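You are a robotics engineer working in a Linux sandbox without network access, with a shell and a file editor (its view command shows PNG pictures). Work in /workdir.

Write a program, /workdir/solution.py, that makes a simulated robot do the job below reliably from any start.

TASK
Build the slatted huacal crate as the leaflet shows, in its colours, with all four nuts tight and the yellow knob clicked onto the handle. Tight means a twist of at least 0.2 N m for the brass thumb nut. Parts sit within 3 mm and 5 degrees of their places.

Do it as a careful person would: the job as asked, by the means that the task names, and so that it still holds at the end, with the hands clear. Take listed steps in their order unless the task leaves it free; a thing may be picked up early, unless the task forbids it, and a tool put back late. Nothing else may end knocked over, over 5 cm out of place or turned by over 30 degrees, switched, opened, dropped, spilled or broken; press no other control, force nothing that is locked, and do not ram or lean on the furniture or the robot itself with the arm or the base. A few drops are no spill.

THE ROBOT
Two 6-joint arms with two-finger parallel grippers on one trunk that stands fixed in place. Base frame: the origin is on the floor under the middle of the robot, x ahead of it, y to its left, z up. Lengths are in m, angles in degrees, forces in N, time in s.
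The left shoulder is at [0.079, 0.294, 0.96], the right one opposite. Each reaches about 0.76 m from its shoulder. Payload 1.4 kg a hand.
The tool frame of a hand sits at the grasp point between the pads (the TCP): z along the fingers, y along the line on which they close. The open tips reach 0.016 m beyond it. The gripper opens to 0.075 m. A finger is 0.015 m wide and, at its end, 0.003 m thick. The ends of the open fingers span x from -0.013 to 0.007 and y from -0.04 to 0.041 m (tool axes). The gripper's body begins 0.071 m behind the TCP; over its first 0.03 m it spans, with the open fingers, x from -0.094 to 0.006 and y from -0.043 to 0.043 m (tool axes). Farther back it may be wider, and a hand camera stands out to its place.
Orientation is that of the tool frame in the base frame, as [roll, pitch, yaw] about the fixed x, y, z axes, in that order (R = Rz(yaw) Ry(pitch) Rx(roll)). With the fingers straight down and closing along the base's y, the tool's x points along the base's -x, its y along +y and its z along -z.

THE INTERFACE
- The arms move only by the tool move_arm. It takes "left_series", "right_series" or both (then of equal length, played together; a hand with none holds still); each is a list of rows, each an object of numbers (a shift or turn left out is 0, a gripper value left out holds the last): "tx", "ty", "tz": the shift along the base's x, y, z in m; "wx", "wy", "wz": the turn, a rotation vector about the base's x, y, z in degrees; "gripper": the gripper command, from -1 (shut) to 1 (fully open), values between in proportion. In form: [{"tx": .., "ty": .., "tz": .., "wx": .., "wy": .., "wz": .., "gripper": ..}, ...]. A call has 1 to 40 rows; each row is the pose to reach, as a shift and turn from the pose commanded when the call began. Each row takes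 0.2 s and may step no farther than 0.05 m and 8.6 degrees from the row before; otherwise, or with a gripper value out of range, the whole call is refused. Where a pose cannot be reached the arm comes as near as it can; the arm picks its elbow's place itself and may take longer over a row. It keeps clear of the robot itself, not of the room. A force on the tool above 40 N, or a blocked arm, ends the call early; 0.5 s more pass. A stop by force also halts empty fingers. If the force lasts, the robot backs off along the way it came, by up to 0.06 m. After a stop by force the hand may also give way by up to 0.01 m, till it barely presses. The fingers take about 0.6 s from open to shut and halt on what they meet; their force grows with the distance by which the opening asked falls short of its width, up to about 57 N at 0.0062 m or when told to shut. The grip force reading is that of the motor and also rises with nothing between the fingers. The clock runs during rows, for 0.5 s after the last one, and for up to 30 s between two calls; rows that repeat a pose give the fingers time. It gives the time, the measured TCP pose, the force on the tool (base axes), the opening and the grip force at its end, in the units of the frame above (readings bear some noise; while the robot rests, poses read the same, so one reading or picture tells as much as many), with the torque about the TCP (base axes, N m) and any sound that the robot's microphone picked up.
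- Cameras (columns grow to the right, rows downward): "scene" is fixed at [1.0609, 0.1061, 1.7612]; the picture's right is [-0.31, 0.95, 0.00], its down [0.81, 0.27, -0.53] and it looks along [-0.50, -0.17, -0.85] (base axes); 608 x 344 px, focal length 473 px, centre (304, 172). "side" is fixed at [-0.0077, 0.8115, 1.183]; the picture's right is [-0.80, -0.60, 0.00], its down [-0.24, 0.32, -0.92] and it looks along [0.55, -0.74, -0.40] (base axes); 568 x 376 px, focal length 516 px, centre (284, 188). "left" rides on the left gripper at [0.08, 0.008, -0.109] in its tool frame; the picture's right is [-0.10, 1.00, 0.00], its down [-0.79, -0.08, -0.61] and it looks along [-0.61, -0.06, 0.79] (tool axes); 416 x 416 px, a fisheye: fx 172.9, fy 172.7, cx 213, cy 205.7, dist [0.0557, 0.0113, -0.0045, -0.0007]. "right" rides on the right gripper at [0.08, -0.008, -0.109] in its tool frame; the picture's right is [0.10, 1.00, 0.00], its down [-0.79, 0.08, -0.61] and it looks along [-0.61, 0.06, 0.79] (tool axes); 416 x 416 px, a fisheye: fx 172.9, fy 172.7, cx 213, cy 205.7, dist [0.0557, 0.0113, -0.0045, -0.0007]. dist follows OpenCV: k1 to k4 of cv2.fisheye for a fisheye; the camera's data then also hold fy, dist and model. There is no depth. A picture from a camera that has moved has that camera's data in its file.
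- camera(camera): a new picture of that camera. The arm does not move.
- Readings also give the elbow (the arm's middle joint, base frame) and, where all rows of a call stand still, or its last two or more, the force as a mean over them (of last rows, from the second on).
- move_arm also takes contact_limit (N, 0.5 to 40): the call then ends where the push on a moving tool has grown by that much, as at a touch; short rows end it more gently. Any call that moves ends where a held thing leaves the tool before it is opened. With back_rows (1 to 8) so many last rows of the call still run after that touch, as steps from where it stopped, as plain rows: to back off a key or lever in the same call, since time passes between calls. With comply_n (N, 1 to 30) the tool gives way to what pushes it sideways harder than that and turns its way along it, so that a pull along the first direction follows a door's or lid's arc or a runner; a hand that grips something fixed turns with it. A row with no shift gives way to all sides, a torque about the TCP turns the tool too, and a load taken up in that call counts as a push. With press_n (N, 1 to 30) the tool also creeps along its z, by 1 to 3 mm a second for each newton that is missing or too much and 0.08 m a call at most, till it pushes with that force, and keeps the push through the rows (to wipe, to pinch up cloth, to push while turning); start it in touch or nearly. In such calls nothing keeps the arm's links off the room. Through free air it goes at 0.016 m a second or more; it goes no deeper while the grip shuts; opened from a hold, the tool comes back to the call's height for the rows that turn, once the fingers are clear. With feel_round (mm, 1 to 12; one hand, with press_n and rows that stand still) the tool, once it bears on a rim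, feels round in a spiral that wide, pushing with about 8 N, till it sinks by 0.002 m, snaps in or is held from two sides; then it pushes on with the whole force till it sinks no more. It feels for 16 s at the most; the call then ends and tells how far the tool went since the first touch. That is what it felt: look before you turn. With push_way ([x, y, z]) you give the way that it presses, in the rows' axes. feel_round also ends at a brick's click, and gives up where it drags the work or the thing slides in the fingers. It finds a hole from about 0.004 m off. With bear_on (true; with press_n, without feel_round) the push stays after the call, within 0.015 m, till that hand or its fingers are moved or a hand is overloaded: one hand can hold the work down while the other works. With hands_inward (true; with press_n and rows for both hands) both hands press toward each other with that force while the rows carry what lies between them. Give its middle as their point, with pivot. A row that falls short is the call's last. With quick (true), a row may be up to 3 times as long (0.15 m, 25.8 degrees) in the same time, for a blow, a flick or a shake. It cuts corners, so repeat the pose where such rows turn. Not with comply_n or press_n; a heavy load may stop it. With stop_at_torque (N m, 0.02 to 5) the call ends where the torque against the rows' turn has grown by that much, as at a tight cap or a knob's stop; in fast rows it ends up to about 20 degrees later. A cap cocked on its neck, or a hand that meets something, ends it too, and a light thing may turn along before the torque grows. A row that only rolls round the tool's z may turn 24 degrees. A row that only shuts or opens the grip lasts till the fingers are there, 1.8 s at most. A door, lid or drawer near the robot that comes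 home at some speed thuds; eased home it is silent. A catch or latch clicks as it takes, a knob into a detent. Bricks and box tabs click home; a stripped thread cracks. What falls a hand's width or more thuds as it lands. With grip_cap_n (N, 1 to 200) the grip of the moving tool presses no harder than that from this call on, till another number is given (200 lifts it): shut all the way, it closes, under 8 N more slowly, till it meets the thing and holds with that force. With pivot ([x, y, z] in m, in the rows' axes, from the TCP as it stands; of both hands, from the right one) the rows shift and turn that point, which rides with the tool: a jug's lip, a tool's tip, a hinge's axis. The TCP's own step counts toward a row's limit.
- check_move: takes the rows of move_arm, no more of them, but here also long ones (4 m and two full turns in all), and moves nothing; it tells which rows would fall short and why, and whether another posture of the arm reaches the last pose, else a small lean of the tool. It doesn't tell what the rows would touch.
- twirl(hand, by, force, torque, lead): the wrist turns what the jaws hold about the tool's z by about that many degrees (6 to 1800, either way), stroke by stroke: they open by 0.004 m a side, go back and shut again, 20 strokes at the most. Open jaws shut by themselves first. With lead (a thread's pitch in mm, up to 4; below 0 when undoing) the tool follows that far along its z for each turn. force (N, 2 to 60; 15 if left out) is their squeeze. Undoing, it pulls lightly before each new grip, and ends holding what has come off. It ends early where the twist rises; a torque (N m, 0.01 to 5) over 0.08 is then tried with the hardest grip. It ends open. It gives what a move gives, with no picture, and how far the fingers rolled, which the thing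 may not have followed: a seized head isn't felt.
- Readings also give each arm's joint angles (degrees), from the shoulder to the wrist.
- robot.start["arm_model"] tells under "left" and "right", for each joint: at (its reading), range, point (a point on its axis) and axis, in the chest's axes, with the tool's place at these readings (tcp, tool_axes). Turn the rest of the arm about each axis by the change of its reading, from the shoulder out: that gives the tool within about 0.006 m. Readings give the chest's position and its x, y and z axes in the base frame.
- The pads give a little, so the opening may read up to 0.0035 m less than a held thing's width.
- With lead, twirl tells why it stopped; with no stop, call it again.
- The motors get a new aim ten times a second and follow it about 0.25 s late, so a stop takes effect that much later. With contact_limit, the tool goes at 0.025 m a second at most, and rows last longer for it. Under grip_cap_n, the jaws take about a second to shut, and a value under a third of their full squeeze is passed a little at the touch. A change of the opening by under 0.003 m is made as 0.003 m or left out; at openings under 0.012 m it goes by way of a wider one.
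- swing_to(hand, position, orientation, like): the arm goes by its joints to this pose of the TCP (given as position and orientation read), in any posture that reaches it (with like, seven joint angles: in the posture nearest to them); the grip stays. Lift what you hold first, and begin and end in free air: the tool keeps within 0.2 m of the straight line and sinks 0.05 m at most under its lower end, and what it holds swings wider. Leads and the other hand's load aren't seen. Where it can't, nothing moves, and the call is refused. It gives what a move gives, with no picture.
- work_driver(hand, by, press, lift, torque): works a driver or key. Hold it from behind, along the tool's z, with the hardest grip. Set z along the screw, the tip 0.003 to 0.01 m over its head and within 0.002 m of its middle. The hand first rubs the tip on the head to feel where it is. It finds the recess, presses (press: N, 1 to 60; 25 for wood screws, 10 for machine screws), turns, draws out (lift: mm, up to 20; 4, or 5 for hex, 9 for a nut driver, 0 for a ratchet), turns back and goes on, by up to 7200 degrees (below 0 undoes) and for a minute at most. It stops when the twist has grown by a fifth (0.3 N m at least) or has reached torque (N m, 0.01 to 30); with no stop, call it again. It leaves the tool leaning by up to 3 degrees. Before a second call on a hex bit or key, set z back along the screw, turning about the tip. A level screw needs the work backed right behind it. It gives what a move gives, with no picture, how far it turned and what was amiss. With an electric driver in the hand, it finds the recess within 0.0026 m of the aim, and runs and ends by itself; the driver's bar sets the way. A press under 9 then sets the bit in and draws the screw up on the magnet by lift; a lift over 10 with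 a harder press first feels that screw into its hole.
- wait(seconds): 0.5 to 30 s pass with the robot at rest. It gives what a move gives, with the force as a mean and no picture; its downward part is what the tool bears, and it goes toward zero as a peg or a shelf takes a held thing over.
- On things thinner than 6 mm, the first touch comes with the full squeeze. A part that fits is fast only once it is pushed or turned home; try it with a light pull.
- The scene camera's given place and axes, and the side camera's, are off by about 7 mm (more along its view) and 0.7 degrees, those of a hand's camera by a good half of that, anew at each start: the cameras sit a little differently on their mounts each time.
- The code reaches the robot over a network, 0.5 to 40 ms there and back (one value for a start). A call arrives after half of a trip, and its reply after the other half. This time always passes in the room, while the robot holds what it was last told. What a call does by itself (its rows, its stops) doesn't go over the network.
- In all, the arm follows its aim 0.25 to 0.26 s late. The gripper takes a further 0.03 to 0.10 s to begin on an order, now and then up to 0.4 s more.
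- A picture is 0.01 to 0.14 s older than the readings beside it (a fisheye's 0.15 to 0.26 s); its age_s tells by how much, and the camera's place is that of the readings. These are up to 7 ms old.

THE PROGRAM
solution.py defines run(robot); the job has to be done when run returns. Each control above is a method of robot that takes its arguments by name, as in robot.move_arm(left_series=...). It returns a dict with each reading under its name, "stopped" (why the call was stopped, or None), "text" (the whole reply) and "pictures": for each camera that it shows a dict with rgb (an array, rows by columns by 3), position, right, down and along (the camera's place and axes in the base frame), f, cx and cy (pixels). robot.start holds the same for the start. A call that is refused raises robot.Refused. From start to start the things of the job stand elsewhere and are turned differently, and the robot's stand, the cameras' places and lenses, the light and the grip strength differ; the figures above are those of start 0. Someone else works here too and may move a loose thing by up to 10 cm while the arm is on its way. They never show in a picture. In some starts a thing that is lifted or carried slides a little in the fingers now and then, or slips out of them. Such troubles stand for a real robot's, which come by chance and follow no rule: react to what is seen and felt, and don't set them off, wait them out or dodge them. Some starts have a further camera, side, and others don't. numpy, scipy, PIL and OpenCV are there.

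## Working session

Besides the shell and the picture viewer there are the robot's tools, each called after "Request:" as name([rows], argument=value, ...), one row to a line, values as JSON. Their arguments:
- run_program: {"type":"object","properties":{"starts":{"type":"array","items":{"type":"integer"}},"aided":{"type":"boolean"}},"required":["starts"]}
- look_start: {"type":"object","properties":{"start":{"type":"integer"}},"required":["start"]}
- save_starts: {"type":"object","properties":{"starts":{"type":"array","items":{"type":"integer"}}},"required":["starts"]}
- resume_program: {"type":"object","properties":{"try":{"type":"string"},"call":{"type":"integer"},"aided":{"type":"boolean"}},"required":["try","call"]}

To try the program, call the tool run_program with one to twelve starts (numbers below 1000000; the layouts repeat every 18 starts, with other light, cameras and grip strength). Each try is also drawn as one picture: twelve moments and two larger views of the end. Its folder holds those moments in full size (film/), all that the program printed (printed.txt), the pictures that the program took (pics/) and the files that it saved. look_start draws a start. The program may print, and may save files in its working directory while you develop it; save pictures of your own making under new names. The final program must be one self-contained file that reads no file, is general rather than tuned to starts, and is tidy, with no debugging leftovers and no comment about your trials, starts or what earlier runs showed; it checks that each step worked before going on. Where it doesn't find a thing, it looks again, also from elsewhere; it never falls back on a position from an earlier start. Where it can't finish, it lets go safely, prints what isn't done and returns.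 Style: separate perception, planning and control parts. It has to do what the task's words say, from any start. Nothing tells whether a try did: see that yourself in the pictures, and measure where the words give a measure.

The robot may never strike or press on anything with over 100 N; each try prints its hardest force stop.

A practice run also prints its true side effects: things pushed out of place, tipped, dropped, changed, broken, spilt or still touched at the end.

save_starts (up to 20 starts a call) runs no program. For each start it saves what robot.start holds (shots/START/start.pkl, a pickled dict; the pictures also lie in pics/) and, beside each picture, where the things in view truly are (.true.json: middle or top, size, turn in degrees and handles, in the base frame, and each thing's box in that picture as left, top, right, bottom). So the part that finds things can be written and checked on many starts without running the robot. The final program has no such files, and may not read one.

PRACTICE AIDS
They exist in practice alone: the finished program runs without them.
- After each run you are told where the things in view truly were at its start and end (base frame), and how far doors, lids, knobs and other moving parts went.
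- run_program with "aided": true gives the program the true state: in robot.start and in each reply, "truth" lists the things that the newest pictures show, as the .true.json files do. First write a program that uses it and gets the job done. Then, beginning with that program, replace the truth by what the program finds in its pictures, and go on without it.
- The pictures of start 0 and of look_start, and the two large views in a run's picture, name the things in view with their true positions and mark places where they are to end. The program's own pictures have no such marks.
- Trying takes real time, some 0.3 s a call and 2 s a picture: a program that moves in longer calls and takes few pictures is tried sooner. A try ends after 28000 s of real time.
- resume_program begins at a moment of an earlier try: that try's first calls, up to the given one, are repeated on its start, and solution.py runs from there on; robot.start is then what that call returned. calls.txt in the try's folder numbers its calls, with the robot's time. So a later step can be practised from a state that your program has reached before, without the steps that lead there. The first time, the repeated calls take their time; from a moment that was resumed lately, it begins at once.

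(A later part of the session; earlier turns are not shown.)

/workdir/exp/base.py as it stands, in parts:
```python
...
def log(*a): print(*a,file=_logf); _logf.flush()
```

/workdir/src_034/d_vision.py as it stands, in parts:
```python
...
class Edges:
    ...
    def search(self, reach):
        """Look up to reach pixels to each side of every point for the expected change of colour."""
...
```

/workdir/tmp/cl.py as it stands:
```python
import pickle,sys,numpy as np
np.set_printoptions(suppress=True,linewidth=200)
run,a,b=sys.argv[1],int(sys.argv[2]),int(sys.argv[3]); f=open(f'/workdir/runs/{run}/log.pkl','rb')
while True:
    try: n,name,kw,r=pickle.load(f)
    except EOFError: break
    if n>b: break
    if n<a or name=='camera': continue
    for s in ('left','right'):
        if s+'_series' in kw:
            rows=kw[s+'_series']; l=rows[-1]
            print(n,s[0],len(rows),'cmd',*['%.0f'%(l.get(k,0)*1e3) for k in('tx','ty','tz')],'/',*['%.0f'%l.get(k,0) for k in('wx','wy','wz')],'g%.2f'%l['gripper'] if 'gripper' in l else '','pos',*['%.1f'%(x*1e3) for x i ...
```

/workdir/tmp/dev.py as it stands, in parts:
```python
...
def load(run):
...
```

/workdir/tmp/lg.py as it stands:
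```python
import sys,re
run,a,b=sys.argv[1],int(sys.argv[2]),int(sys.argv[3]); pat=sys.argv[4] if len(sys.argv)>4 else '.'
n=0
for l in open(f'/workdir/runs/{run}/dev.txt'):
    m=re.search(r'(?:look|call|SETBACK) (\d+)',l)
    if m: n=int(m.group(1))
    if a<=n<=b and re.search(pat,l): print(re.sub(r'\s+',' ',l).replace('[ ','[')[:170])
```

```bash
cd /workdir && cat src/i_skills.py
```

```text
# --------------------------------------------------------------------------------------
# Control: handling parts
# --------------------------------------------------------------------------------------

PARK = ((0.26, 0.44, 0.97), 25, 8)
SURVEY = (((0.33, 0.45, 0.95), 75, 10), ((0.52, 0.50, 0.93), 15, 35), ((0.55, 0.27, 0.93), 10, 35),
          ((0.48, 0.08, 0.95), -25, 28), ((0.32, 0.08, 0.95), -85, 10), ((0.36, 0.28, 0.93), -50, 5), PARK)
SECOND_SURVEY = (((0.44, 0.40, 0.88), 40, 15), ((0.46, 0.22, 0.95), -10, 15), ((0.30, 0.30, 0.90), 0, 0),
                 ((0.42, 0.56, 0.90), 60, 25))
TIGHT = 0.38
SEARCH = [radius * rot_z(math.radians(angle))[:2, 0] for radius, angles in
          ((0.0, (0,)), (0.0013, (0, 180, 120, 300, 240, 60)), (0.0026, (0, 180, 45, 225, 135, 315)))
          for angle in angles]


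def mirrored(hand, position, heading, lean):
    """A pose that is given for the left hand, for either hand."""
    sign = hand.model.sign
    return hand_pose(np.array(position) * (1, sign, 1), heading * sign, lean)


def has_moved(before, body):
    step = difference(before, body.pose)
    return norm(step[:3]) > 0.012 or norm(step[3:]) > 0.12


class Worker:
    """Single moves with the hands, each guided and checked by the hand's camera."""

    def __init__(self, hands, scene):
        self.hands, self.scene = hands, scene
        self.away = []

    def other(self, hand):
        return next(h for h in self.hands if h is not hand)

    def room(self, hand):
        return Room(self.scene, [body for body, _ in hand.load])

    def travel(self, hand, goal, opening=None, beside=None):
        """The other hand gets out of the way first, unless the two are to work beside each other."""
        for other in [h for h in self.away if h not in (hand, beside)]:
            self.park(other)
        self.away = [h for h in self.hands if h in (hand, beside)]
        self.go(hand, goal, opening)

    def go(self, hand, goal, opening=None):
        hand.errand = goal
        self.come_free(hand)
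        if norm(goal[:3, 3] - hand.tool[:3, 3]) > 0.08:
            hand.correct()
        corners = [hand.tool] + plan_route(hand, self.room(hand), goal, max(hand.opening, opening or 0))
        poses = []
        for A, B in zip(corners, corners[1:]):
            if np.abs(A - B).max() > 1e-6:
                poses += [*hand.model.swing(A, B, 0.03 if hand.load else 0.04), B]
        hand.must_follow(poses or [goal], opening=opening)

    def park(self, hand):
        self.go(hand, mirrored(hand, *PARK))
        self.away = [h for h in self.away if h is not hand]

    def watch(self, hand, body):
        """Look, and give up the step if the body isn't where it was planned for."""
        before = body.pose.copy()
        view = self.scene.look(hand, body)
        if body not in self.scene.bodies or body.unsure or has_moved(before, body):
            raise Setback(f'the {body.kind} part is not where it was')
        return view

    def close_in(self, hand, body, grasp, opening, hover=HOVER, beside=None):
        """Bring the fingers to a tool pose that is given in the body's frame."""
        self.travel(hand, backed(body.pose @ grasp, hover), opening, beside)
        self.watch(hand, body)
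        hand.move(backed(body.pose @ grasp, 0.02))
        hand.settle(backed(body.pose @ grasp, 0.02), 0.002, 1)
        self.watch(hand, body)
        hand.settle(backed(body.pose @ grasp, 0.018), 0.0012, 3)
        hand.move(backed(body.pose @ grasp, 0.002), 0.007)
        hand.settle(body.pose @ grasp, 0.0012, 2)

    def withdraw(self, hand, distance=HOVER):
        T = first_in_range(hand.model, [backed(hand.tool, share * distance) for share in (1, 0.7, 0.4)], hand.tool)
        if T is not None:
            hand.move(T, 0.015)

    def pick(self, hand, body, grasp):
        T, width = grasps_of(body).poses[grasp], grasps_of(body).widths[grasp]
        load = [body] + [b for b in self.scene.of_kind('rod') if body.kind == 'rest' and lies_on(b, body)]
        log('pick', hand.side, body.kind, body.position.round(3), 'grasp', apply(T, PAD)[0].round(3), np.degrees(np.arccos(-T[2, 2])).round(), 't', hand.reading['time_s'])  # dev
        self.close_in(hand, body, T, width + finger_play(Room(self.scene, load), body.pose @ T, width))
        log('    at', (own_step(body.pose @ T, hand.tool)[:3] * 1e3).round(1))  # dev
        hand.grip(0)
        log('    width', hand.opening, width)  # dev
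        if not -0.006 < hand.opening - width < 0.003:
            hand.grip(width + PLAY_WIDE)
            self.withdraw(hand)
            self.scene.look(hand, body)
            body.unsure = (body.kind, 1) in FALLEN
            raise Setback(f'the grasp on the {body.kind} part failed')
        hold = round_hold(T) if body.kind in ROUND and not body.tipped else inv(T)
        hold[:3, 3] = apply(inv(hand.tool), body.position) * (1, 0, 1)
        hand.carry([(b, hold @ inv(body.pose) @ b.pose) for b in load])
        hand.grasp = None if body.tipped else grasp
        hand.move(shifted(hand.tool, 0.016 * UP), 0.006)
        self.withdraw(hand, 0.03)

    def let_go(self, hand, play=PLAY_NARROW):
        hand.carry([])
        hand.grip(hand.opening + play + 0.002)

    def put(self, hand, goal):
        body = hand.load[0][0]
        log('put', hand.side, body.kind, goal[:3, 3].round(3), np.degrees(yaw_of(goal)).round())  # dev
        self.travel(hand, backed(goal @ inv(hand.hold), HOVER))
        self.scene.look(hand)
        T = goal @ inv(hand.hold)
        hand.move(shifted(T, 0.012 * UP), 0.012)
        hand.settle(shifted(T, 0.006 * UP), 0.002, 2)
        hand.move(shifted(T, -0.002 * UP), 0.003, touching=True)
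        self.let_go(hand)
        for carried in [body] + [b for b in self.scene.loose if b is not body and lies_on(b, body)]:
            self.scene.lay(carried)
        self.withdraw(hand)
        if body.tipped:
            self.inspect(body)
        else:
            self.watch(hand, body)

    def pull_floor(self, hand, T, shift, outcome):
        crate = self.scene.crate
        log('pull', hand.side, T[:3, 3].round(3), shift, 'from', state_of(crate.pose), 'to', outcome, 't', hand.reading['time_s'])  # dev
        self.close_in(hand, crate, inv(crate.pose) @ T, 0.032)
        hand.grip(0, 15)
        if hand.opening > 0.002:
            hand.move(shifted(hand.tool, shift), 0.012)
            crate.pose = pose_of(outcome)
        hand.grip(0.032)
        self.withdraw(hand, 0.06)
        self.scene.look(hand, crate)
        log('    now', state_of(crate.pose))  # dev

    def drag(self, hand, body, T, shift, outcome):
        """Pull a slat over the table with the shut fingertips pressed into one of its holes."""
        log('drag', hand.side, body.kind, T[:3, 3].round(3), shift, 'from', state_of(body.pose), 'to', outcome, 't', hand.reading['time_s'])  # dev
        self.close_in(hand, body, inv(body.pose) @ T, 0.0)
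        pressed = shifted(hand.tool, -0.012 * UP)
        hand.must_follow([*line(hand.tool, pressed, 0.004, 1), *line(pressed, shifted(pressed, shift), 0.01, 1)],
                         touching=True)
        body.pose = pose_of(outcome)
        hand.move(shifted(hand.tool, HOVER * UP), 0.015)
        self.scene.look(hand, body)
        log('    now', state_of(body.pose))  # dev

    # ---- slats onto the posts ----

    def fitted(self, body, place):
        self.scene.loose.remove(body)
        self.scene.crate.add(body.kind, place)
        for hand in self.hands:
            hand.carry([])

    def offsets(self, body, place):
        return lead_offsets(body, self.scene.crate.pose @ place)

    def tool_for(self, hand, place, gap, aside=(0, 0)):
        """The tool's pose that holds its load this far short of a place on the crate. A rod is swung aside, not shifted."""
        kind = hand.load[0][0].kind
        shift = leads(kind)[1] @ (*aside, gap)
        return self.scene.crate.pose @ place @ (swung if kind == 'rod' else pose)(shift) @ inv(hand.hold)

    def line_up(self, hand, place, lift):
        """Bring the load's holes over their posts at this height."""
        for _ in range(5):
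            offsets = self.offsets(hand.load[0][0], place) - lift * UP
            log('    over', (offsets * 1e3).round(1).ravel())  # dev
            if norm(offsets[:, :2], axis=1).max() < 0.0008 and np.abs(offsets[:, 2]).max() < 0.004:
                return
            T = self.tool_for(hand, place, lift + 0.004 * (norm(offsets, axis=1).max() > 0.01))
            hand.approach(T)
            self.watch(hand, self.scene.crate)

    def peck(self, hand, place, rim, aside, depth=0.008):
        """Push the load lightly against a rim, and tell how far short of it the load seems to stop."""
        body, T = hand.load[0][0], self.tool_for(hand, place, rim + 0.005, aside)
        back = unit(T[:3, 3] - self.tool_for(hand, place, rim, aside)[:3, 3])
        gap = self.offsets(body, place)[:, 2].min() - rim
        if gap < 0.002:
            hand.must_follow([shifted(hand.tool, (0.006 - gap) * back)], touching=True)
        if gap < 0.002 or norm(self.offsets(body, place)[:, :2] - aside, axis=1).max() > 0.0008:
            hand.approach(T)
        hand.move(shifted(T, -(0.005 + depth) * back), 0.002, touching=True)
        log('    peck', (np.array(aside) * 1e3).round(1), ((self.offsets(body, place) - rim * UP) * 1e3).round(1).ravel(), hand.force)  # dev
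        return self.offsets(body, place)[:, 2].max() - rim

    def lift_off(self, hand, place, rim):
        hand.move(shifted(hand.tool, (rim + 0.006 - self.offsets(hand.load[0][0], place)[:, 2].min()) * UP), 0.006)
        self.scene.look(hand, self.scene.crate)

    def pass_ends(self, hand, place, top):
        """Try the slat here and there till it is on the ends of both posts."""
        for k, aside in enumerate(SEARCH + SEARCH[:7]):
            if k % 3 == 1:
                self.lift_off(hand, place, top)
            if k == 0 or k % 3 == 1:
                self.line_up(hand, place, top + 0.004)
            if self.peck(hand, place, top, 1.4 * aside, 0.013) < -0.006:
                return
        raise Setback('a slat would not go on the posts')

    def pass_shoulders(self, hand, place, rim):
        """Press the slat on the shoulders below the threads and wobble it till it is past them."""
        body = hand.load[0][0]
        for round_ in range(9):
            if round_ in (3, 6):
                self.lift_off(hand, place, rim)
            T = self.tool_for(hand, place, rim - 0.011)
            hand.must_follow([*wobbling(T, 0.008, round_), *[shifted(T, -0.005 * UP)] * 3], touching=True)
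            log('    down', round_, ((self.offsets(body, place)[:, 2] - rim) * 1e3).round(1), np.round(hand.force))  # dev
            if -0.007 < self.offsets(body, place)[:, 2].max() - rim < -0.003:
                hand.move(shifted(T, -0.01 * UP), 0.005, touching=True)
                log('    deeper', ((self.offsets(body, place)[:, 2] - rim) * 1e3).round(1), np.round(hand.force))  # dev
            if self.offsets(body, place)[:, 2].max() - rim < -0.007:
                return
        raise Setback('a slat sticks at the threads')

    def thread(self, hand, place):
        """Set the held slat on two posts and lead it down to its place."""
        crate, body = self.scene.crate, hand.load[0][0]
        top = POST_TOP - place[2, 3]
        log('thread', hand.side, body.kind, place[:3, 3], 't', hand.reading['time_s'])  # dev
        self.travel(hand, self.tool_for(hand, place, top + 0.022))
        self.watch(hand, crate)
        self.pass_ends(hand, place, top)
        self.pass_shoulders(hand, place, top - THREAD)
        drop, _ = lowest_release(hand.model, self.room(hand), crate.pose @ place, inv(hand.hold), hand.opening + 0.002)
        hand.follow([*line(hand.tool, self.tool_for(hand, place, drop - 0.002), 0.008, 1)], touching=True,
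                    contact_limit=15)
        log('    led', drop, (self.offsets(body, place) * 1e3).round(1).ravel())  # dev
        if self.offsets(body, place)[:, 2].max() > drop + 0.007:
            hand.must_follow(wobbling(self.tool_for(hand, place, drop - 0.004), 0.005), touching=True)
            log('    again', drop, (self.offsets(body, place) * 1e3).round(1).ravel())  # dev
        if self.offsets(body, place)[:, 2].max() > drop + 0.007:
            raise Setback('a slat sticks on the posts')
        self.fitted(body, place)
        self.let_go(hand)
        hand.move(shifted(hand.tool, (top + 0.012 - drop) * UP), 0.02)
        view = self.scene.look(hand, crate)
        crate.take_off(place, 0.005)
        if is_absent(view, Body(body.kind, crate.pose @ place), [crate]):
            self.scene.may_have_fallen(body.kind)
            raise Setback('a slat has missed the posts')
        crate.add(body.kind, place)

    # ---- nuts ----

    def hang_nut(self, hand, height):
        """Take the held nut to be this high over the tool, on the line along which the camera sees it."""
        body = hand.load[0][0]
        sight = body.position + NUT_H / 2 * UP - (hand.tool @ hand.mount)[:3, 3]
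        rise = hand.tool[2, 3] + height - body.position[2]
        hand.carry([(body, inv(hand.tool) @ shifted(body.pose, rise * sight / sight[2]))])

    def find_post(self, hand, place):
        """A first touch beside the bore tells how low the nut hangs; then try here and there till it sinks."""
        crate, body = self.scene.crate, hand.load[0][0]
        for _ in range(3):
            self.watch(hand, crate)
            self.line_up(hand, place, THREAD + 0.006)
            early = np.clip(self.peck(hand, place, THREAD, (0, 0.005)), -0.005, 0.007)
            height = body.position[2] - hand.tool[2, 3] - early
            self.hang_nut(hand, height)
            hand.move(shifted(hand.tool, 0.008 * UP), 0.004)
            hand.approach(self.tool_for(hand, place, THREAD + 0.006))
            self.watch(hand, crate)
            self.hang_nut(hand, height)
            if any(self.peck(hand, place, THREAD, aside) < -0.0027 for aside in SEARCH):
                return
            hand.move(shifted(hand.tool, 0.012 * UP), 0.004)
        raise Setback('a nut would not go on its post')

    def start_nut(self, hand, seat):
        """Set the held nut on a post and give it a first turn."""
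        body = hand.load[0][0]
        places = plan_stroke(hand.model, self.scene.crate, seat, inv(hand.hold))[3:]
        log('nut', hand.side, seat[:3, 3], len(places), 't', hand.reading['time_s'])  # dev
        self.travel(hand, self.tool_for(hand, places[0], THREAD + 0.018))
        self.find_post(hand, places[0])
        hand.must_follow([self.tool_for(hand, place, THREAD - 0.01) for place in places[::2]], touching=True)
        log('    turned', (self.offsets(body, seat)[0] * 1e3).round(1), hand.force, hand.torque)  # dev
        hand.move(shifted(hand.tool, 0.001 * UP), touching=True)
        self.fitted(body, shifted(seat, NUT_TRAVEL * UP))
        self.let_go(hand)
        self.withdraw(hand, 0.025)

    def stroke(self, hand, seat, places, pace, force, torque):
        """Take the nut anew and turn it through these places; the angle turned, and whether the torque stopped it."""
        crate = self.scene.crate
        self.watch(hand, crate)
        hand.settle(crate.pose @ places[0] @ NUT_GRIP, 0.0012, 2)
        hand.grip(0, force)
        if abs(hand.opening - 2 * NUT_R) > 0.004:
            if hand.opening < 2 * NUT_COLLAR_R:
                crate.take_off(seat, 0.01)
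            raise Setback('a nut is not where it should be')
        start, way = hand.tool, [shifted(crate.pose @ place @ NUT_GRIP, -0.001 * UP) for place in places]
        hand.follow([T for A, B in zip(way, way[1:]) for T in line(A, B, 1, pace)], touching=True,
                    stop_at_torque=torque)
        turned = (yaw_of(start) - yaw_of(hand.tool) + 0.3) % (2 * math.pi) - 0.3
        log('    stroke', round(math.degrees(turned)), 'w', hand.opening, hand.force, hand.torque, (hand.reading['stopped'] or '')[:60], (state_of(crate.pose) * (1e3, 1e3, 57.3)).round(1), hand.reading['time_s'], hand.reading.get('heard', ''))  # dev
        stiff = 'torque' in (hand.reading['stopped'] or '') or hand.torque[2] > torque + 0.03
        self.let_go(hand)
        return turned, stiff

    def turn_back(self, hand, places):
        """With the fingers open round the nut, go back to the first of its places."""
        way = self.scene.crate.pose @ places @ NUT_GRIP
        now = np.argmin([norm(rotvec(inv(hand.tool) @ T)) for T in way])
        hand.must_follow([*way[now::-5], way[0], way[0]], quick=True)

    def reach_nut(self, hand, place, beside=None):
        crate = self.scene.crate
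        self.close_in(hand, crate, place @ NUT_GRIP, 2 * NUT_R + PLAY_NARROW + 0.002, 0.03, beside)

    def run_down(self, hand, seat):
        """Turn a nut down its thread till it bears."""
        crate, lift = self.scene.crate, NUT_TRAVEL
        log('run down', hand.side, seat[:3, 3])  # dev
        self.reach_nut(hand, shifted(plan_stroke(hand.model, crate, seat, NUT_GRIP)[0], lift * UP))
        for _ in range(24):
            places = pose(lift * UP) @ plan_stroke(hand.model, crate, seat, NUT_GRIP)
            self.turn_back(hand, places)
            turned, stiff = self.stroke(hand, seat, places[::2], 0.15, 20, 0.12)
            lift = max(0.0, lift - PITCH * turned / (2 * math.pi))
            if stiff:
                break
        self.withdraw(hand, 0.025)
        log('    lift', lift)  # dev
        crate.take_off(seat, 0.01)
        crate.add('nut', seat)

    def tighten(self, hand, seat, helper):
        """Tighten a nut that bears, while the other hand holds the crate; True once it has twice withstood the torque."""
        places = plan_stroke(hand.model, self.scene.crate, seat, NUT_GRIP)
        strokes = [places[max(0, len(places) // 2 + first):][:7] for first in (-9, -4, 2)]
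        log('tighten', hand.side, seat[:3, 3])  # dev
        self.reach_nut(hand, strokes[0][0], helper)
        withstood = 0
        for places in strokes * 3:
            if withstood < 2:
                withstood += self.stroke(hand, seat, places, 0.03, 200, TIGHT)[1]
        self.withdraw(hand, 0.03)
        return withstood == 2

    def hold_crate(self, hand, beside=None):
        """Take the nearer lug and bear down on it a little."""
        self.close_in(hand, self.scene.crate, plan_lug_grasp(hand, self.scene), LUG_W + PLAY_WIDE, beside=beside)
        hand.grip(0)
        log('hold', hand.side, hand.opening)  # dev
        hand.move(shifted(hand.tool, -0.008 * UP), 0.004, touching=True)

    def release_crate(self, hand):
        hand.move(shifted(hand.tool, 0.001 * UP), 0.004, touching=True)
        self.let_go(hand, PLAY_WIDE)
        self.withdraw(hand)

    # ---- the handle ----

    def pass_eye(self, hand, seat, rim, aim):
        """Try the rod here and there till it goes well past a lug's face."""
        for aside in aim + 1.5 * np.array(SEARCH * 2):
            hand.approach(self.tool_for(hand, seat, rim + 0.007, aside))
            self.watch(hand, self.scene.crate)
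            if self.peck(hand, seat, rim, aside, 0.012) < -0.005:
                hand.move(self.tool_for(hand, seat, rim - 0.024, aside), 0.004, touching=True)
                log('      pushed', ((self.offsets(hand.load[0][0], seat)[0] - rim * UP) * 1e3).round(1), hand.force)  # dev
                if self.offsets(hand.load[0][0], seat)[0, 2] < rim - 0.015:
                    return
            hand.move(self.tool_for(hand, seat, rim + 0.007, aside), 0.004, touching=True)
        raise Setback('the rod would not go into an eye')

    def push_rod(self, hand, seat, gap, aim, pace):
        hand.move(self.tool_for(hand, seat, gap, aim), pace, touching=True, contact_limit=12)
        self.watch(hand, self.scene.crate)
        log('      at', (self.offsets(hand.load[0][0], seat)[0] * 1e3).round(1), hand.force)  # dev
        if self.offsets(hand.load[0][0], seat)[0, 2] > gap + 0.016:
            raise Setback('the rod sticks in an eye')

    def insert_rod(self, hand, seat):
        """Lead the held rod through both eyes while the other hand holds the crate."""
        crate, body, helper = self.scene.crate, hand.load[0][0], self.other(hand)
        first, second = ROD_L - HEAD_L, SPIGOT + LUG_T
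        log('rod', hand.side, 't', hand.reading['time_s'])  # dev
        self.travel(hand, self.tool_for(hand, seat, first + 0.025))
        self.hold_crate(helper, hand)
        self.scene.look(helper, crate)
        self.watch(hand, crate)
        self.line_up(hand, seat, first + 0.007)
        # The tip sinks as it presses, so it is aimed a little high.
        aim = ((0.0015 * UP - tip_shift(self.watch(hand, crate), body)) @ leads('rod')[1])[:2]
        self.pass_eye(hand, seat, first, aim)
        for gap in (0.14, 0.085, second + 0.014):
            self.push_rod(hand, seat, gap, aim, 0.01)
        self.pass_eye(hand, seat, second, aim)
        self.push_rod(hand, seat, -0.008, aim, 0.004)
        self.fitted(body, seat)
        self.let_go(hand)
        self.release_crate(helper)
        self.withdraw(hand)

    def find_tip(self, hand, seat):
        """Try the knob here and there till it goes onto the rod's tip; the pictures tell, for the crate may give way instead."""
        self.line_up(hand, seat, SPIGOT + 0.006)
        for aside in SEARCH * 2:
            self.peck(hand, seat, SPIGOT, 1.3 * aside, 0.012)
            self.watch(hand, self.scene.crate)
            log('      seen', ((self.offsets(hand.load[0][0], seat)[0] - SPIGOT * UP) * 1e3).round(1))  # dev
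            if self.offsets(hand.load[0][0], seat)[0, 2] < SPIGOT - 0.003:
                return
        raise Setback("the knob would not go onto the rod's tip")

    def click_on(self, hand, rod_seat):
        """Push the held knob on the rod's tip while the other hand pushes against it at the rod's head."""
        crate, body, seat, helper = self.scene.crate, hand.load[0][0], rod_seat @ KNOB_SEAT, self.other(hand)
        log('knob', hand.side, 't', hand.reading['time_s'])  # dev
        self.travel(hand, self.tool_for(hand, seat, SPIGOT + 0.025))
        self.close_in(helper, crate, rod_seat @ GRASPS['rod'].poses[-1], 2 * HEAD_R + PLAY_WIDE, beside=hand)
        helper.grip(0)
        log('    head', helper.opening)  # dev
        if abs(helper.opening - 2 * HEAD_R) > 0.005:
            raise Setback("the rod's head is not where it should be")
        along = (crate.pose @ rod_seat)[:3, 0]
        helper.move(shifted(helper.tool, 0.008 * along), 0.003, touching=True)
        self.scene.look(hand, crate)
        self.find_tip(hand, seat)
        if not press_together(hand, helper, along):
            raise Setback('the knob did not click')
        self.fitted(body, seat)
        for step in (self.let_go, self.withdraw):
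            step(hand)
            step(helper)

    def move_crate(self, hand, grasp, width, goal):
        """Take the crate by its handle or a top slat, and slide it over the table."""
        crate = self.scene.crate
        log('crate', hand.side, state_of(goal), 'from', state_of(crate.pose), 'grasp', grasp[:3, 3], width)  # dev
        play = finger_play(self.room(hand), crate.pose @ grasp, width)
        self.close_in(hand, crate, grasp, width + play)
        hand.grip(0)
        if abs(hand.opening - width) > 0.005:
            raise Setback('the grasp on the crate failed')
        grasp = inv(crate.pose) @ hand.tool
        way = [shifted(T @ grasp, 0.003 * UP) for T in line(crate.pose, goal, 0.012, 0.05)]
        try:
            hand.must_follow(way, touching=True)
            short = np.clip(difference(hand.tool, way[-1]) * (1, 1, 0, 0, 0, 1), -0.04, 0.04)
            hand.must_follow([displaced(way[-1], 0.8 * short)] * 2, touching=True)
            hand.move(shifted(hand.tool, -0.002 * UP), touching=True)
        finally:
            crate.pose = pose_of(state_of(hand.tool @ inv(grasp)))
        log('    slid', state_of(crate.pose), hand.force, hand.torque)  # dev
        self.let_go(hand, play)
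        self.withdraw(hand)
        self.scene.look(hand, crate)
        log('    now', state_of(crate.pose))  # dev

    # ---- after a setback ----

    def come_free(self, hand):
        """Let go of whatever a hand holds fast, or draw its load back out of the crate."""
        if hand.shut and not hand.load:
            self.let_go(hand, PLAY_WIDE)
            self.withdraw(hand)
        elif hand.load:
            body, crate = hand.load[0][0], Room(self.scene, self.scene.loose)
            back, points = body.pose[:3, :3] @ leads(body.kind)[1][:, 2], outline_points(body.shape)
            clear = [d for d in np.arange(0, 0.27, 0.01)
                     if crate.clear(shifted(body.pose, d * back + 0.003 * UP), points, 0)]
            if clear and clear[0] > 0:
                log('  draw back', clear[0])  # dev
                hand.move(shifted(hand.tool, (clear[0] + 0.008) * back), 0.006, touching=True)

    def back_off(self, hand):
        """Get a hand and its load out of whatever they were at."""
        if hand.load and hand.opening < 0.006:
            log('  lost', hand.load[0][0].kind)  # dev
            for body, _ in hand.load:
                self.scene.lose(body)
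            hand.carry([])
            hand.grip(0.04)
            self.scene.look(hand)
        if hand.shut:
            self.come_free(hand)
        elif hand in self.away:
            self.withdraw(hand)

    def inspect(self, body):
        """Find a part anew from close above: the crate if it didn't show where it should, or a part that has fallen."""
        look = plan_inspection(self.scene, self.hands, body)
        log('inspect', body.kind, body.position, look and look[0].side)  # dev
        body.unsure = False
        if look:
            self.travel(*look, None if look[0].load else 0.04)
            if body is self.scene.crate:
                self.scene.look(look[0], body)
                self.watch(look[0], body)
                return
            self.scene.lose(body)
            self.scene.look(look[0])
            if body.kind in self.scene.missing():
                raise Setback(f'the {body.kind} part is not where it was')

    def look_round(self, wanted):
        """Look over the table from one place after another till a part of this kind turns up."""
        for specs, hand in itertools.product((SURVEY, SECOND_SURVEY),
                                             sorted(self.hands, key=lambda hand: hand not in self.away)):
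            for spec in specs:
                if wanted in self.scene.missing():
                    with contextlib.suppress(Setback):
                        self.travel(hand, mirrored(hand, *spec))
                        self.scene.look(hand)
        if wanted in self.scene.missing():
            self.scene.may_have_fallen(wanted)


def press_together(hand, helper, along):
    """Push the hands toward each other, harder and harder, while both stay where they are; True at a snap."""
    pair, ways = (hand, helper), (-along, along)
    starts, aims = [h.tool for h in pair], [h.aim for h in pair]
    pushes, snapped = [np.zeros(6), np.zeros(6)], False
    for _ in range(14):
        errors = [difference(h.tool, T) for h, T in zip(pair, starts)]
        closed = (errors[0] - errors[1])[:3] @ along
        errors[0][:3] -= closed * along
        for h, push, error, way in zip(pair, pushes, errors, ways):
            push += 0.8 * error + np.r_[0.007 * way + 0.0007 * h.force[2] * UP, 0, 0, 0]
        reading = move_together(pair, [displaced(T, push) for T, push in zip(aims, pushes)])
        log('    press %.1f' % (closed * 1e3), hand.force, helper.force, (errors[0][:3] * 1e3).round(1), (errors[1][:3] * 1e3).round(1), (reading['stopped'] or '')[:70], reading.get('heard'))  # dev
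        snapped = heard(reading, 'snap') or heard(reading, 'click')
        if snapped or not ran_through(reading) or norm(hand.force) > 35:
            break
    move_together(pair, aims)
    log('    eased %.1f' % (1e3 * (difference(hand.tool, starts[0]) - difference(helper.tool, starts[1]))[:3] @ along), hand.force, helper.force)  # dev
    return snapped


def wobbling(T, size, round_=0):
    """Poses that cross over a pose to and fro and twist a little, in a way that changes from round to round."""
    phases = (np.arange(1, 17) + 16 * round_) * math.pi / 4
    return [displaced(T, size * np.r_[math.sin(a) * rot_z(0.18 * a)[:, 0], 0, 0, 4.4 * math.sin(0.69 * a)])
            for a in phases] + [T]
```

```bash
cd /workdir && cat > tmp/audit.py <<'E'
import sys,re
for run in sys.argv[1:]:
    L=open(f'/workdir/runs/{run}/dev.txt').read().split('\n'); out=[]; cur=None; snap=[]
    for l in L:
        if l.startswith('tighten'): cur=[]; out.append(cur)
        elif re.match(r'\S',l): cur=None
        m=re.search(r'stroke (-?\d+) w \S+ \[(.*?)\] \[(.*?)\] (.*?)\[',l)
        if m and cur is not None: cur.append('%s:%.2f%s'%(m.group(1),float(m.group(3).split()[2]),'*' if 'torque' in m.group(4) else ''))
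        if 'press' in l and ('snap' in l or 'click' in l): snap.append(re.sub(r'\s+',' ',l)[-60:])
    print(run[4:],' | '.join(' '.join(c) for c in out)); print('     ',snap, [l[-40:] for l in L if 'crack' in l or 'thud' in l])
E
python3 tmp/audit.py $(for s in 90 91 92 93 94 95 96 97 98 99 100 101; do echo 034_start$s; done); cat > tmp/heard2.py <<'E'
import pickle,sys,collections
for run in sys.argv[1:]:
    f=open(f'/workdir/runs/{run}/log.pkl','rb'); out=[]
    while True:
        try: n,name,kw,r=pickle.load(f)
        except EOFError: break
        if isinstance(r,dict) and r.get('heard'): out.append((n,str(r['heard'])[:40]))
    print(run,out)
E
python3 tmp/heard2.py $(for s in 90 91 92 93 94 95 96 97 98 99 100 101; do echo 034_start$s; done)
```

```text
start90 13:0.13* 0:0.05* | 20:-0.04* 0:0.03* | 20:-0.01* 1:-0.02* | 22:0.24 15:-0.02* 2:0.12*
      [' 8.1 3.6] [-0.4 -7.5 3.1] [ 0.3 -1. -0.5] [-0. -1. 0.1] snap'] []
start91 17:0.04* 1:-0.05* | 19:-0.03* 1:-0.04* | 24:-0.01 21:0.31 3:0.10* 0:0.00* | 21:-0.03* 1:-0.01*
      ['. ] [ -1.7 -11.3 6.5] [ 0.3 -1.6 -0.2] [ 0.3 -1.6 -0.8] snap'] []
start92 21:0.02* 0:-0.02* | 7:-0.03* 3:0.02* | 16:-0.05* 0:-0.01* | 14:0.04* 0:-0.02*
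      [' 3.9] [ -1.9 -12.6 6.2] [-0.4 -2. -0.3] [ 0.4 -2. -0.6] snap'] []
start93 21:0.31 5:0.16* 20:0.03* | 23:0.07 23:0.04 1:0.00* 0:-0.01* | 18:-0.01* 0:0.02* | 16:0.14* 1:0.05*
      ['1 6. ] [ -2.9 -13.8 5.6] [-0.2 -2. -0. ] [-0. -2. -0.8] snap'] []
start94 24:-0.04 12:-0.02* 6:-0.03* | 21:0.29 3:-0.03* 2:-0.04* | 22:0.24 8:-0.06* 1:-0.02* | 16:-0.03* 2:0.16*
      ['.6] [ -2.2 -11.1 5.6] [ 0.2 -1.8 -0.4] [-0.2 -1.8 -0. ] snap'] []
start95 18:0.10* 0:0.07* | 15:0.14* 0:0.04* | 17:0.08* 0:0.06* | 22:0.15 11:-0.04* 4:0.05*
      ['3.5] [ -2.2 -11.5 4.1] [ 0.5 -1.4 0.1] [ 0.2 -1.4 -0.3] snap'] []
start96 22:0.24 4:-0.03* 24:0.08 0:-0.01* | 22:0.09 6:-0.02* 1:-0.02* | 22:0.22 7:0.01* 1:0.01* | 22:0.23 7:-0.02* 3:-0.03*
      ['.4] [ -1.1 -13.2 5.8] [-0.2 -2.4 -0.3] [-0.2 -2.4 -0.4] snap'] []
start97 18:0.05* 0:0.03* | 19:0.03* 1:0.03* | 22:0.13 12:-0.03* 3:0.03* | 22:0.16 6:-0.08* 2:-0.03*
      ['1 6. ] [-2.7 -9.1 3. ] [-0.1 -0.6 -0.4] [-0. -0.6 -0.3] snap'] []
start98 13:-0.04* 1:-0.04* | 13:-0.04* 0:-0.03* | 20:-0.04* 0:0.01* | 20:-0.02* 1:0.01*
      ['6.1] [ -1.3 -15. 6.1] [-0.2 -2.2 -1.1] [ 0.5 -2.2 -1.1] snap'] []
start99 22:0.30 0:0.03* 21:-0.01* | 23:0.00 21:-0.06* 2:0.12* | 23:0.31 10:-0.03* 4:0.03* | 19:-0.04* 0:-0.05*
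      ['2 3. ] [-1.2 -7.6 1.7] [ 0.7 -0.9 -0.2] [-0. -0.9 -0.3] snap'] []
start100 22:0.27 2:0.00* 4:-0.03* | 20:0.03* 2:-0.01* | 21:-0.02* 1:-0.01* | 18:0.02* 6:0.08*
      ['6.8] [ -1.9 -12.2 5.5] [ 0. -1.3 -0.4] [ 0.5 -1.3 -0.3] snap'] []
start101 20:0.14* 4:0.07* | 22:0.11 22:0.26 7:0.10* 3:-0.01* | 21:0.51 0:0.06* | 19:0.04* 1:0.01*
      ['.5] [ -1.5 -13.1 5.6] [ 0.5 -1.9 -0.5] [ 0.1 -1.8 -0.7] snap'] []
034_start90 [(1467, 'snap')]
034_start91 [(1416, 'snap')]
034_start92 [(1794, 'snap')]
034_start93 [(322, 'thud'), (1522, 'snap')]
034_start94 [(1508, 'snap')]
034_start95 [(1499, 'snap')]
034_start96 [(1609, 'snap')]
034_start97 [(1434, 'snap')]
034_start98 [(1372, 'snap')]
034_start99 [(1390, 'snap')]
034_start100 [(1195, 'thud'), (1677, 'snap')]
034_start101 [(1425, 'snap')]
```

```bash
cd /workdir && python3 tmp/lg.py 034_start100 1130 1290 | grep -v "load \| over" | head -120; python3 tmp/cl.py 034_start100 1186 1200
```

```text
 look 1140 [0.6 0.6 0.1] 0.64 *flo399/835 
 look 1143 [1. 0.9 0.5] 0.54 *flo398/856 
 look 1146 [-0.2 0.6 -1.2] 0.65 *flo406/865 
 slipped from 0.43 
 look 1149 [0.7 1. 0.4] 0.59 *flo393/853 
 look 1152 [0.2 0.3 -0.2] 0.56 *flo417/870 
 look 1155 [0.5 1.5 0.4] 0.6 *flo420/871 
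 peck [0. 5.] [1. 6. -4.6] [1.5 -2.1 -0.2] 
 look 1161 [-0.2 1.1 0. ] 0.6 *flo383/756 
 slipped from 0.42 
 peck [0. 0.] [2.8 -1.3 -0.8] [1. -0.7 2. ] 
 peck [1.3 0. ] [3.3 -0.6 -2.6] [0.1 0.8 0.7] 
 peck [-1.3 0. ] [-0.4 -0.3 1. ] [-0.7 1.1 1.1] 
 peck [-0.6 1.1] [1.4 -1.5 0.8] [0.7 0.4 1.2] 
 peck [0.7 -1.1] [4. -1.5 -1.2] [1. -1.5 0.2] 
 peck [-0.7 -1.1] [1.3 -2.4 -0.1] [1.4 -1.4 1.5] 
 peck [0.7 1.1] [2. 0.6 -1.3] [1.1 -0.9 0.6] 
 peck [2.6 0. ] [3.6 -0.9 -3.3] [-0.7 3.1 0.7] 
 turned [-2.5 4.7 5.3] [-2.3 1. -1. ] [0.01 0.05 0.01] 
== step call 1196 cpu 119 t 1879.4 
run down right [-0.095 -0.062 0.114] 
 aside 0.99 1.09 [14. 2.] 
 look 1201 [0.4 2.2 -2.4] 0.21 *flo333/986 
SETBACK 1201 the floor part is not where it was 
== step call 1201 cpu 120 t 1892.0 
run down right [-0.095 -0.062 0.114] 
 look 1203 [0.1 -2.8 2.6] 0.13 *flo366/1067 
 look 1206 [0. 0.1 0.2] 0.17 *flo305/1020 
 look 1212 [0. -1.2 0.7] 0.28 *flo253/942 
SETBACK 1215 a nut is not where it should be 
== step call 1217 cpu 125 t 1914.3 
 look 1220 [1.3 1.8 -0.3] 0.09 
 look 1222 [-1.6 -0.5 0.9] 0.08 
 look 1224 [0.5 -0.2 0.1] 0.06 flo0/0 
 look 1226 [0. -0.2 0.2] 0.16 flo393/767 
 look 1228 [-0.1 0.6 -0.6] 0.16 flo281/607 
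 found nut [0.3232 -0.0876 0.74 ] tipped 0 unsure False 
pick right nut [0.323 -0.088 0.74 ] grasp 0.0 45.0 t 1932.7 
 look 1230 [0.3 1.5 -0.2] 0.05 flo176/279 *nut25/52 
 look 1233 [-0.4 0.1 0. ] 0.11 flo112/153 *nut22/51 
 at [0.5 -0.2 1. ] 
 width 0.0255 0.026 
put right nut [0.42 -0.24 0.74] -30.0 
 look 1243 [0.8 0.4 -1.6] 0.03 flo0/0 
 look 1249 [-0.5 0.3 -0.6] 0.04 flo0/0 *nut34/51 
== step call 1249 cpu 128 t 1958.5 
pick right nut [0.42 -0.239 0.74 ] grasp 0.0 18.0 t 1958.5 
 look 1251 [1.1 0.9 0. ] 0.05 flo13/20 *nut41/54 
 refound nut [0.4203 -0.2388 0.74 ] [array([0.4192, -0.2382, 0.74 ])] 
 refound nut [0.4203 -0.2388 0.74 ] [array([0.4193, -0.2384, 0.74 ])] 
 look 1254 [0.1 -0.2 -0.1] 0.01 flo0/0 *nut33/54 
SETBACK 1254 the nut part is not where it was 
== step call 1255 cpu 129 t 1964.2 
crate left [0.37 0.035 1.5708] from [0.367 0.0597 1.6622] grasp [0.0981 -0. 0.1566] 0.034 
 look 1259 [0.2 0.8 -1.1] 0.2 *flo438/1012 
 look 1262 [-0.1 0.5 -0.2] 0.26 *flo400/903 
 slid [0.3712 0.0417 1.5814] [1.6 0. 2.4] [-0.12 0.14 0.01] 
 look 1274 [-0.1 -0.4 0.1] 0.2 *flo436/995 
 now [0.3719 0.0404 1.5855] 
== step call 1274 cpu 132 t 1989.6 
pick right nut [0.419 -0.238 0.74 ] grasp 0.0 18.0 t 1967.2 
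 look 1277 [-1.3 -0.6 -2.9] 0.13 flo19/36 *nut31/54 
 look 1280 [0.2 -0. 0.3] 0.04 flo0/0 *nut34/55 
 at [-0. 0.5 0.9] 
 width 0.0241 0.026 
nut right [-0.095 -0.062 0.114] 52 t 2009.0 
 look 1290 [-0.1 -1.7 2. ] 0.33 *flo313/973 
1186 l 6 cmd -2 3 -1 / 0 1 -0  pos 404.8 -65.5 896.7 yaw -161.0 F -0 0 -1 T 0.02 0.0 0.01 w 25.5 
1187 l 6 cmd -0 1 -1 / 0 0 0  pos 403.9 -64.3 892.5 yaw -161.4 F 1 0 -1 T -0.05 0.01 -0.01 w 25.5 
1188 l 7 cmd 0 -0 -11 / -0 -0 0  pos 405.5 -64.5 888.5 yaw -160.8 F 1 -1 1 T -0.05 0.09 -0.02 w 25.5 
1189 l 1 cmd 1 0 14 / -0 -1 0  pos 404.2 -63.1 891.9 yaw -161.2 F 2 -3 0 T 0.07 0.0 -0.02 w 25.5 
1190 l 6 cmd 1 -0 -1 / 0 1 -0  pos 404.6 -63.9 893.7 yaw -161.2 F -1 -0 -1 T -0.01 0.0 0.0 w 25.5 
1191 l 6 cmd 1 -1 1 / -0 -0 0  pos 407.4 -65.3 897.5 yaw -160.9 F -0 1 -0 T 0.04 0.0 0.03 w 25.5 
1192 l 9 cmd -1 0 -15 / 0 0 0  pos 407.5 -65.5 886.5 yaw -160.8 F -1 3 1 T -0.04 0.04 0.0 w 25.5 
1193 l 18 cmd 21 22 -6 / 1 4 -136  pos 422.6 -46.0 878.5 yaw 64.6 F -2 1 -1 T 0.01 0.05 0.01 w 25.5 
1194 l 2 cmd -4 -3 3 / -0 1 0  pos 422.0 -47.0 879.3 yaw 65.0 F -1 -0 0 T -0.01 0.0 -0.02 w 25.5 
1195 l 1 cmd 0 0 0 / 0 0 0 g-0.03 pos 421.9 -47.2 879.6 yaw 65.0 F -0 -0 0 T 0.01 0.03 0.06 w 36.7 
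1196 l 3 cmd 3 6 24 / 0 1 0  pos 424.8 -42.1 903.3 yaw 65.2 F -2 1 0 T -0.02 0.01 0.0 w 36.7 
1197 l 20 cmd -96 439 71 / 30 19 111  pos 331.8 396.5 973.6 yaw 178.8 F 2 -0 -0 T -0.02 -0.03 -0.03 w 36.7 
1198 l 7 cmd -72 37 -4 / 5 2 25  pos 257.3 434.7 969.1 yaw -156.7 F 0 0 0 T -0.02 0.05 -0.03 w 36.7 
1199 r 20 cmd 146 344 -43 / 20 -8 161 g-0.01 pos 388.1 -92.9 929.8 yaw -43.6 F -1 -0 -0 T 0.0 0.0 -0.03 w 36.7 
1200 r 4 cmd 34 21 -19 / -0 -0 -0 g-0.01 pos 422.4 -70.9 913.0 yaw -43.6 F -3 -2 0 T -0.02 -0.04 0.0 w 36.7 
```

```bash
cd /workdir && python3 tmp/lg.py 034_start91 1340 1375 | head -50; python3 tmp/cl.py 034_start91 1348 1360; echo; python3 tmp/lg.py 034_start92 880 1040 | grep -v "load " | cut -c1-80 | head -120
```

```text
 look 1340 [-0.1 0.4 -0.3] 0.05 *flo303/720 
 load 0.95 [-0. 0.2 0.5] [0. -0.2 0.2] 
 at [2.9 -0.7 -2.6] [-1.1 -3. 0.7] 
== step call 1345 cpu 174 t 2107.8 
pick left knob [0.246 -0.151 0.74 ] grasp 0.0 25.0 t 2106.4 
 look 1348 [0.3 -0.2 -0.5] 0.01 flo41/159 *kno30/36 
 look 1350 [0.2 0.5 -0.4] 0.02 flo29/97 *kno27/35 
SETBACK 1355 the left arm was stopped: out of reach 
== step call 1356 cpu 178 t 2126.2 
pick left knob [0.241 -0.15 0.74 ] grasp 0.0 32.0 t 2126.2 
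 look 1358 [-0.1 -0.7 0.4] 0.09 flo38/145 *kno32/35 
 look 1360 [0.1 0.8 -0.5] 0.02 flo41/117 *kno22/36 
 at [-0.4 0.1 -0.7] 
 width 0.0228 0.0236 
put left knob [0.4 0.3 0.74] -60.0 
 look 1372 [-0. -2.1 0.3] 0.05 flo129/309 
 load 0.61 [1.7 -0.2 0.1] [0. 0. -0.] 
1349 l 3 cmd -12 -2 -27 / -0 1 0  pos 240.0 -164.5 788.3 yaw 14.4 F 0 -1 0 T 0.04 0.01 0.0 w 39.1 
1351 l 2 cmd -2 -0 -3 / -0 0 0  pos 238.5 -165.5 787.4 yaw 14.3 F 0 0 1 T 0.03 -0.01 -0.01 w 39.1 
1352 l 2 cmd -1 1 -2 / 0 0 0  pos 237.3 -163.7 783.2 yaw 14.4 F -1 1 -1 T 0.02 0.01 0.05 w 39.1 
1353 l 2 cmd 0 -1 1 / -0 0 0  pos 237.3 -164.6 782.5 yaw 14.7 F 0 -1 -1 T 0.05 0.0 0.0 w 39.1 
1354 l 3 cmd -3 -1 -14 / 0 0 -0  pos 236.4 -165.6 777.3 yaw 14.7 F -1 0 0 T 0.0 -0.02 -0.01 w 39.1 
1355 l 2 cmd -4 -0 -16 / 0 0 -1  pos 236.5 -165.7 777.3 yaw 14.7 F -2 1 -0 T -0.02 -0.01 -0.02 w 39.1 
1356 l 4 cmd 10 4 44 / 0 -0 -0  pos 244.3 -162.0 813.1 yaw 15.1 F -0 -1 0 T 0.02 -0.04 0.0 w 39.1 
1357 l 2 cmd 3 1 -7 / -2 6 -1 g0.06 pos 249.3 -163.3 815.2 yaw 13.8 F -0 2 -1 T -0.01 -0.03 -0.01 w 39.1 
1359 l 3 cmd -7 1 -28 / 0 0 -0  pos 242.9 -160.6 786.6 yaw 14.1 F -0 2 0 T 0.01 0.01 -0.03 w 39.1 

 look 886 [0.1 0.2 0. ] 0.41 *flo545/1145 
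 over [2.1 -2.5 2. ] 
 look 889 [0. 0.9 -0.6] 0.34 *flo536/1111 
 slipped from 0.40 
 over [-6.3 -0.1 5.9] 
 look 891 [0.1 0.6 -0.4] 0.37 *flo556/1123 
 over [-0. 0.5 1.5] 
 peck [0. 5.] [-1. 3.8 4.3] [1.7 -0.3 9.6] 
 look 898 [-0.1 0.6 -0.2] 0.38 *flo547/1119 
 slipped from 0.40 
 peck [0. 0.] [0.5 -1. 0.4] [0.6 -0.7 9. ] 
 peck [1.3 0. ] [1.1 -1.4 0.5] [0.3 -0.4 5.5] 
 peck [-1.3 0. ] [-0.9 -1.5 0.5] [-0.6 -0.6 2.7] 
 peck [-0.6 1.1] [0.1 -0. 0.7] [-0.4 -0.5 4.4] 
 peck [0.7 -1.1] [1.5 -1.8 0.3] [-0.1 -0.1 4.9] 
 peck [-0.7 -1.1] [-0.7 -1.5 0.5] [0.3 -0.7 4.7] 
 peck [0.7 1.1] [0.6 0.4 0.4] [0.3 0. 5.4] 
 peck [2.6 0. ] [2.6 -1.9 0.4] [0.5 -0.3 5.3] 
 peck [-2.6 0. ] [-3.1 -0.8 0.5] [0.2 -0.1 4.5] 
 peck [1.8 1.8] [2. -0.7 0.3] [0.8 0. 4.6] 
 peck [-1.8 -1.8] [-0.9 -2.6 0.5] [0.2 -0.2 3.3] 
 peck [-1.8 1.8] [-0.8 1.2 0.4] [0.3 0.6 3.9] 
 peck [1.8 -1.8] [2.1 -3.7 0.4] [0.1 0.6 5.3] 
 look 948 [-0. 0.3 -0. ] 0.34 *flo531/1141 
 slipped from 0.53 
 over [-2.5 -3.8 6.7] 
 look 951 [0.1 0.2 -0.1] 0.37 *flo554/1120 
 over [-0.7 0.3 0.4] 
 peck [0. 5.] [0.5 5. 4.1] [0.9 1.2 7.7] 
 look 957 [0. 1. -0.7] 0.39 *flo538/1139 
 peck [0. 0.] [0.2 -0.1 0.6] [-1.1 0.2 5. ] 
 peck [1.3 0. ] [0.9 0.7 0.7] [1. 0.9 4.2] 
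 peck [-1.3 0. ] [-1.3 -1.2 0.5] [1.4 -0.4 4.5] 
 peck [-0.6 1.1] [-0.9 0. 0.7] [-0.2 -0.5 4.7] 
 peck [0.7 -1.1] [0.4 -3. 0.5] [0.7 -0.3 5.4] 
 peck [-0.7 -1.1] [0.1 -1.9 0.6] [0.9 -0.4 6.2] 
 peck [0.7 1.1] [0.8 0.8 0.6] [0.7 -0.7 5.6] 
 peck [2.6 0. ] [2.6 -1.7 0.5] [-0.1 -0.6 4.5] 
 peck [-2.6 0. ] [-2.1 -1. 0.5] [0.7 -0.3 6.9] 
 peck [1.8 1.8] [2.5 0.1 0.4] [0.9 -1.2 6.9] 
 peck [-1.8 -1.8] [-1.2 -3.3 0.7] [0. 0.8 5.6] 
 peck [-1.8 1.8] [-1.2 1.6 0.7] [0.9 0. 5.6] 
 peck [1.8 -1.8] [1.8 -3.2 0.7] [0.1 0.9 4.6] 
SETBACK 1003 a nut would not go on its post 
== step call 1003 cpu 95 t 1497.3 
nut right [-0.095 0.062 0.114] 53 t 1497.3 
 look 1005 [-0.1 0.5 0. ] 0.39 *flo558/1129 
 over [3. -0.9 11.2] 
 look 1008 [0.1 0.8 -0.6] 0.41 *flo540/1132 
 over [-1.5 0.8 5.3] 
 look 1011 [0.1 0.3 -0.3] 0.37 *flo537/1112 
 over [-0.2 -0.3 -0.4] 
 peck [0. 5.] [0.4 3.7 0.6] [0.4 0.6 5. ] 
 look 1018 [0. 0.6 -0.3] 0.4 *flo541/1112 
 peck [0. 0.] [0.9 0.3 -5. ] [-0.3 -0.4 1.7] 
 turned [-2.9 -0.9 6.8] [-1.8 -2.9 1.4] [0.03 -0.1 0.06] 
== step call 1024 cpu 99 t 1530.9 
run down right [-0.095 0.062 0.114] 
 refound nut [0.3392 -0.2839 0.74 ] [array([0.345 , -0.2831, 0.74 ])] 
 look 1028 [-0. 0.7 -0.4] 0.46 *flo541/1096 
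 look 1031 [0.1 0.8 -0.5] 0.48 *flo522/1081 
 look 1036 [0.1 0.2 -0.1] 0.49 *flo491/1059 
 stroke 215 w 0.025 [-2. -2.2 0.9] [-0.01 -0.05 0.04] [379.4 19.6 90.3] 1561.3 
```

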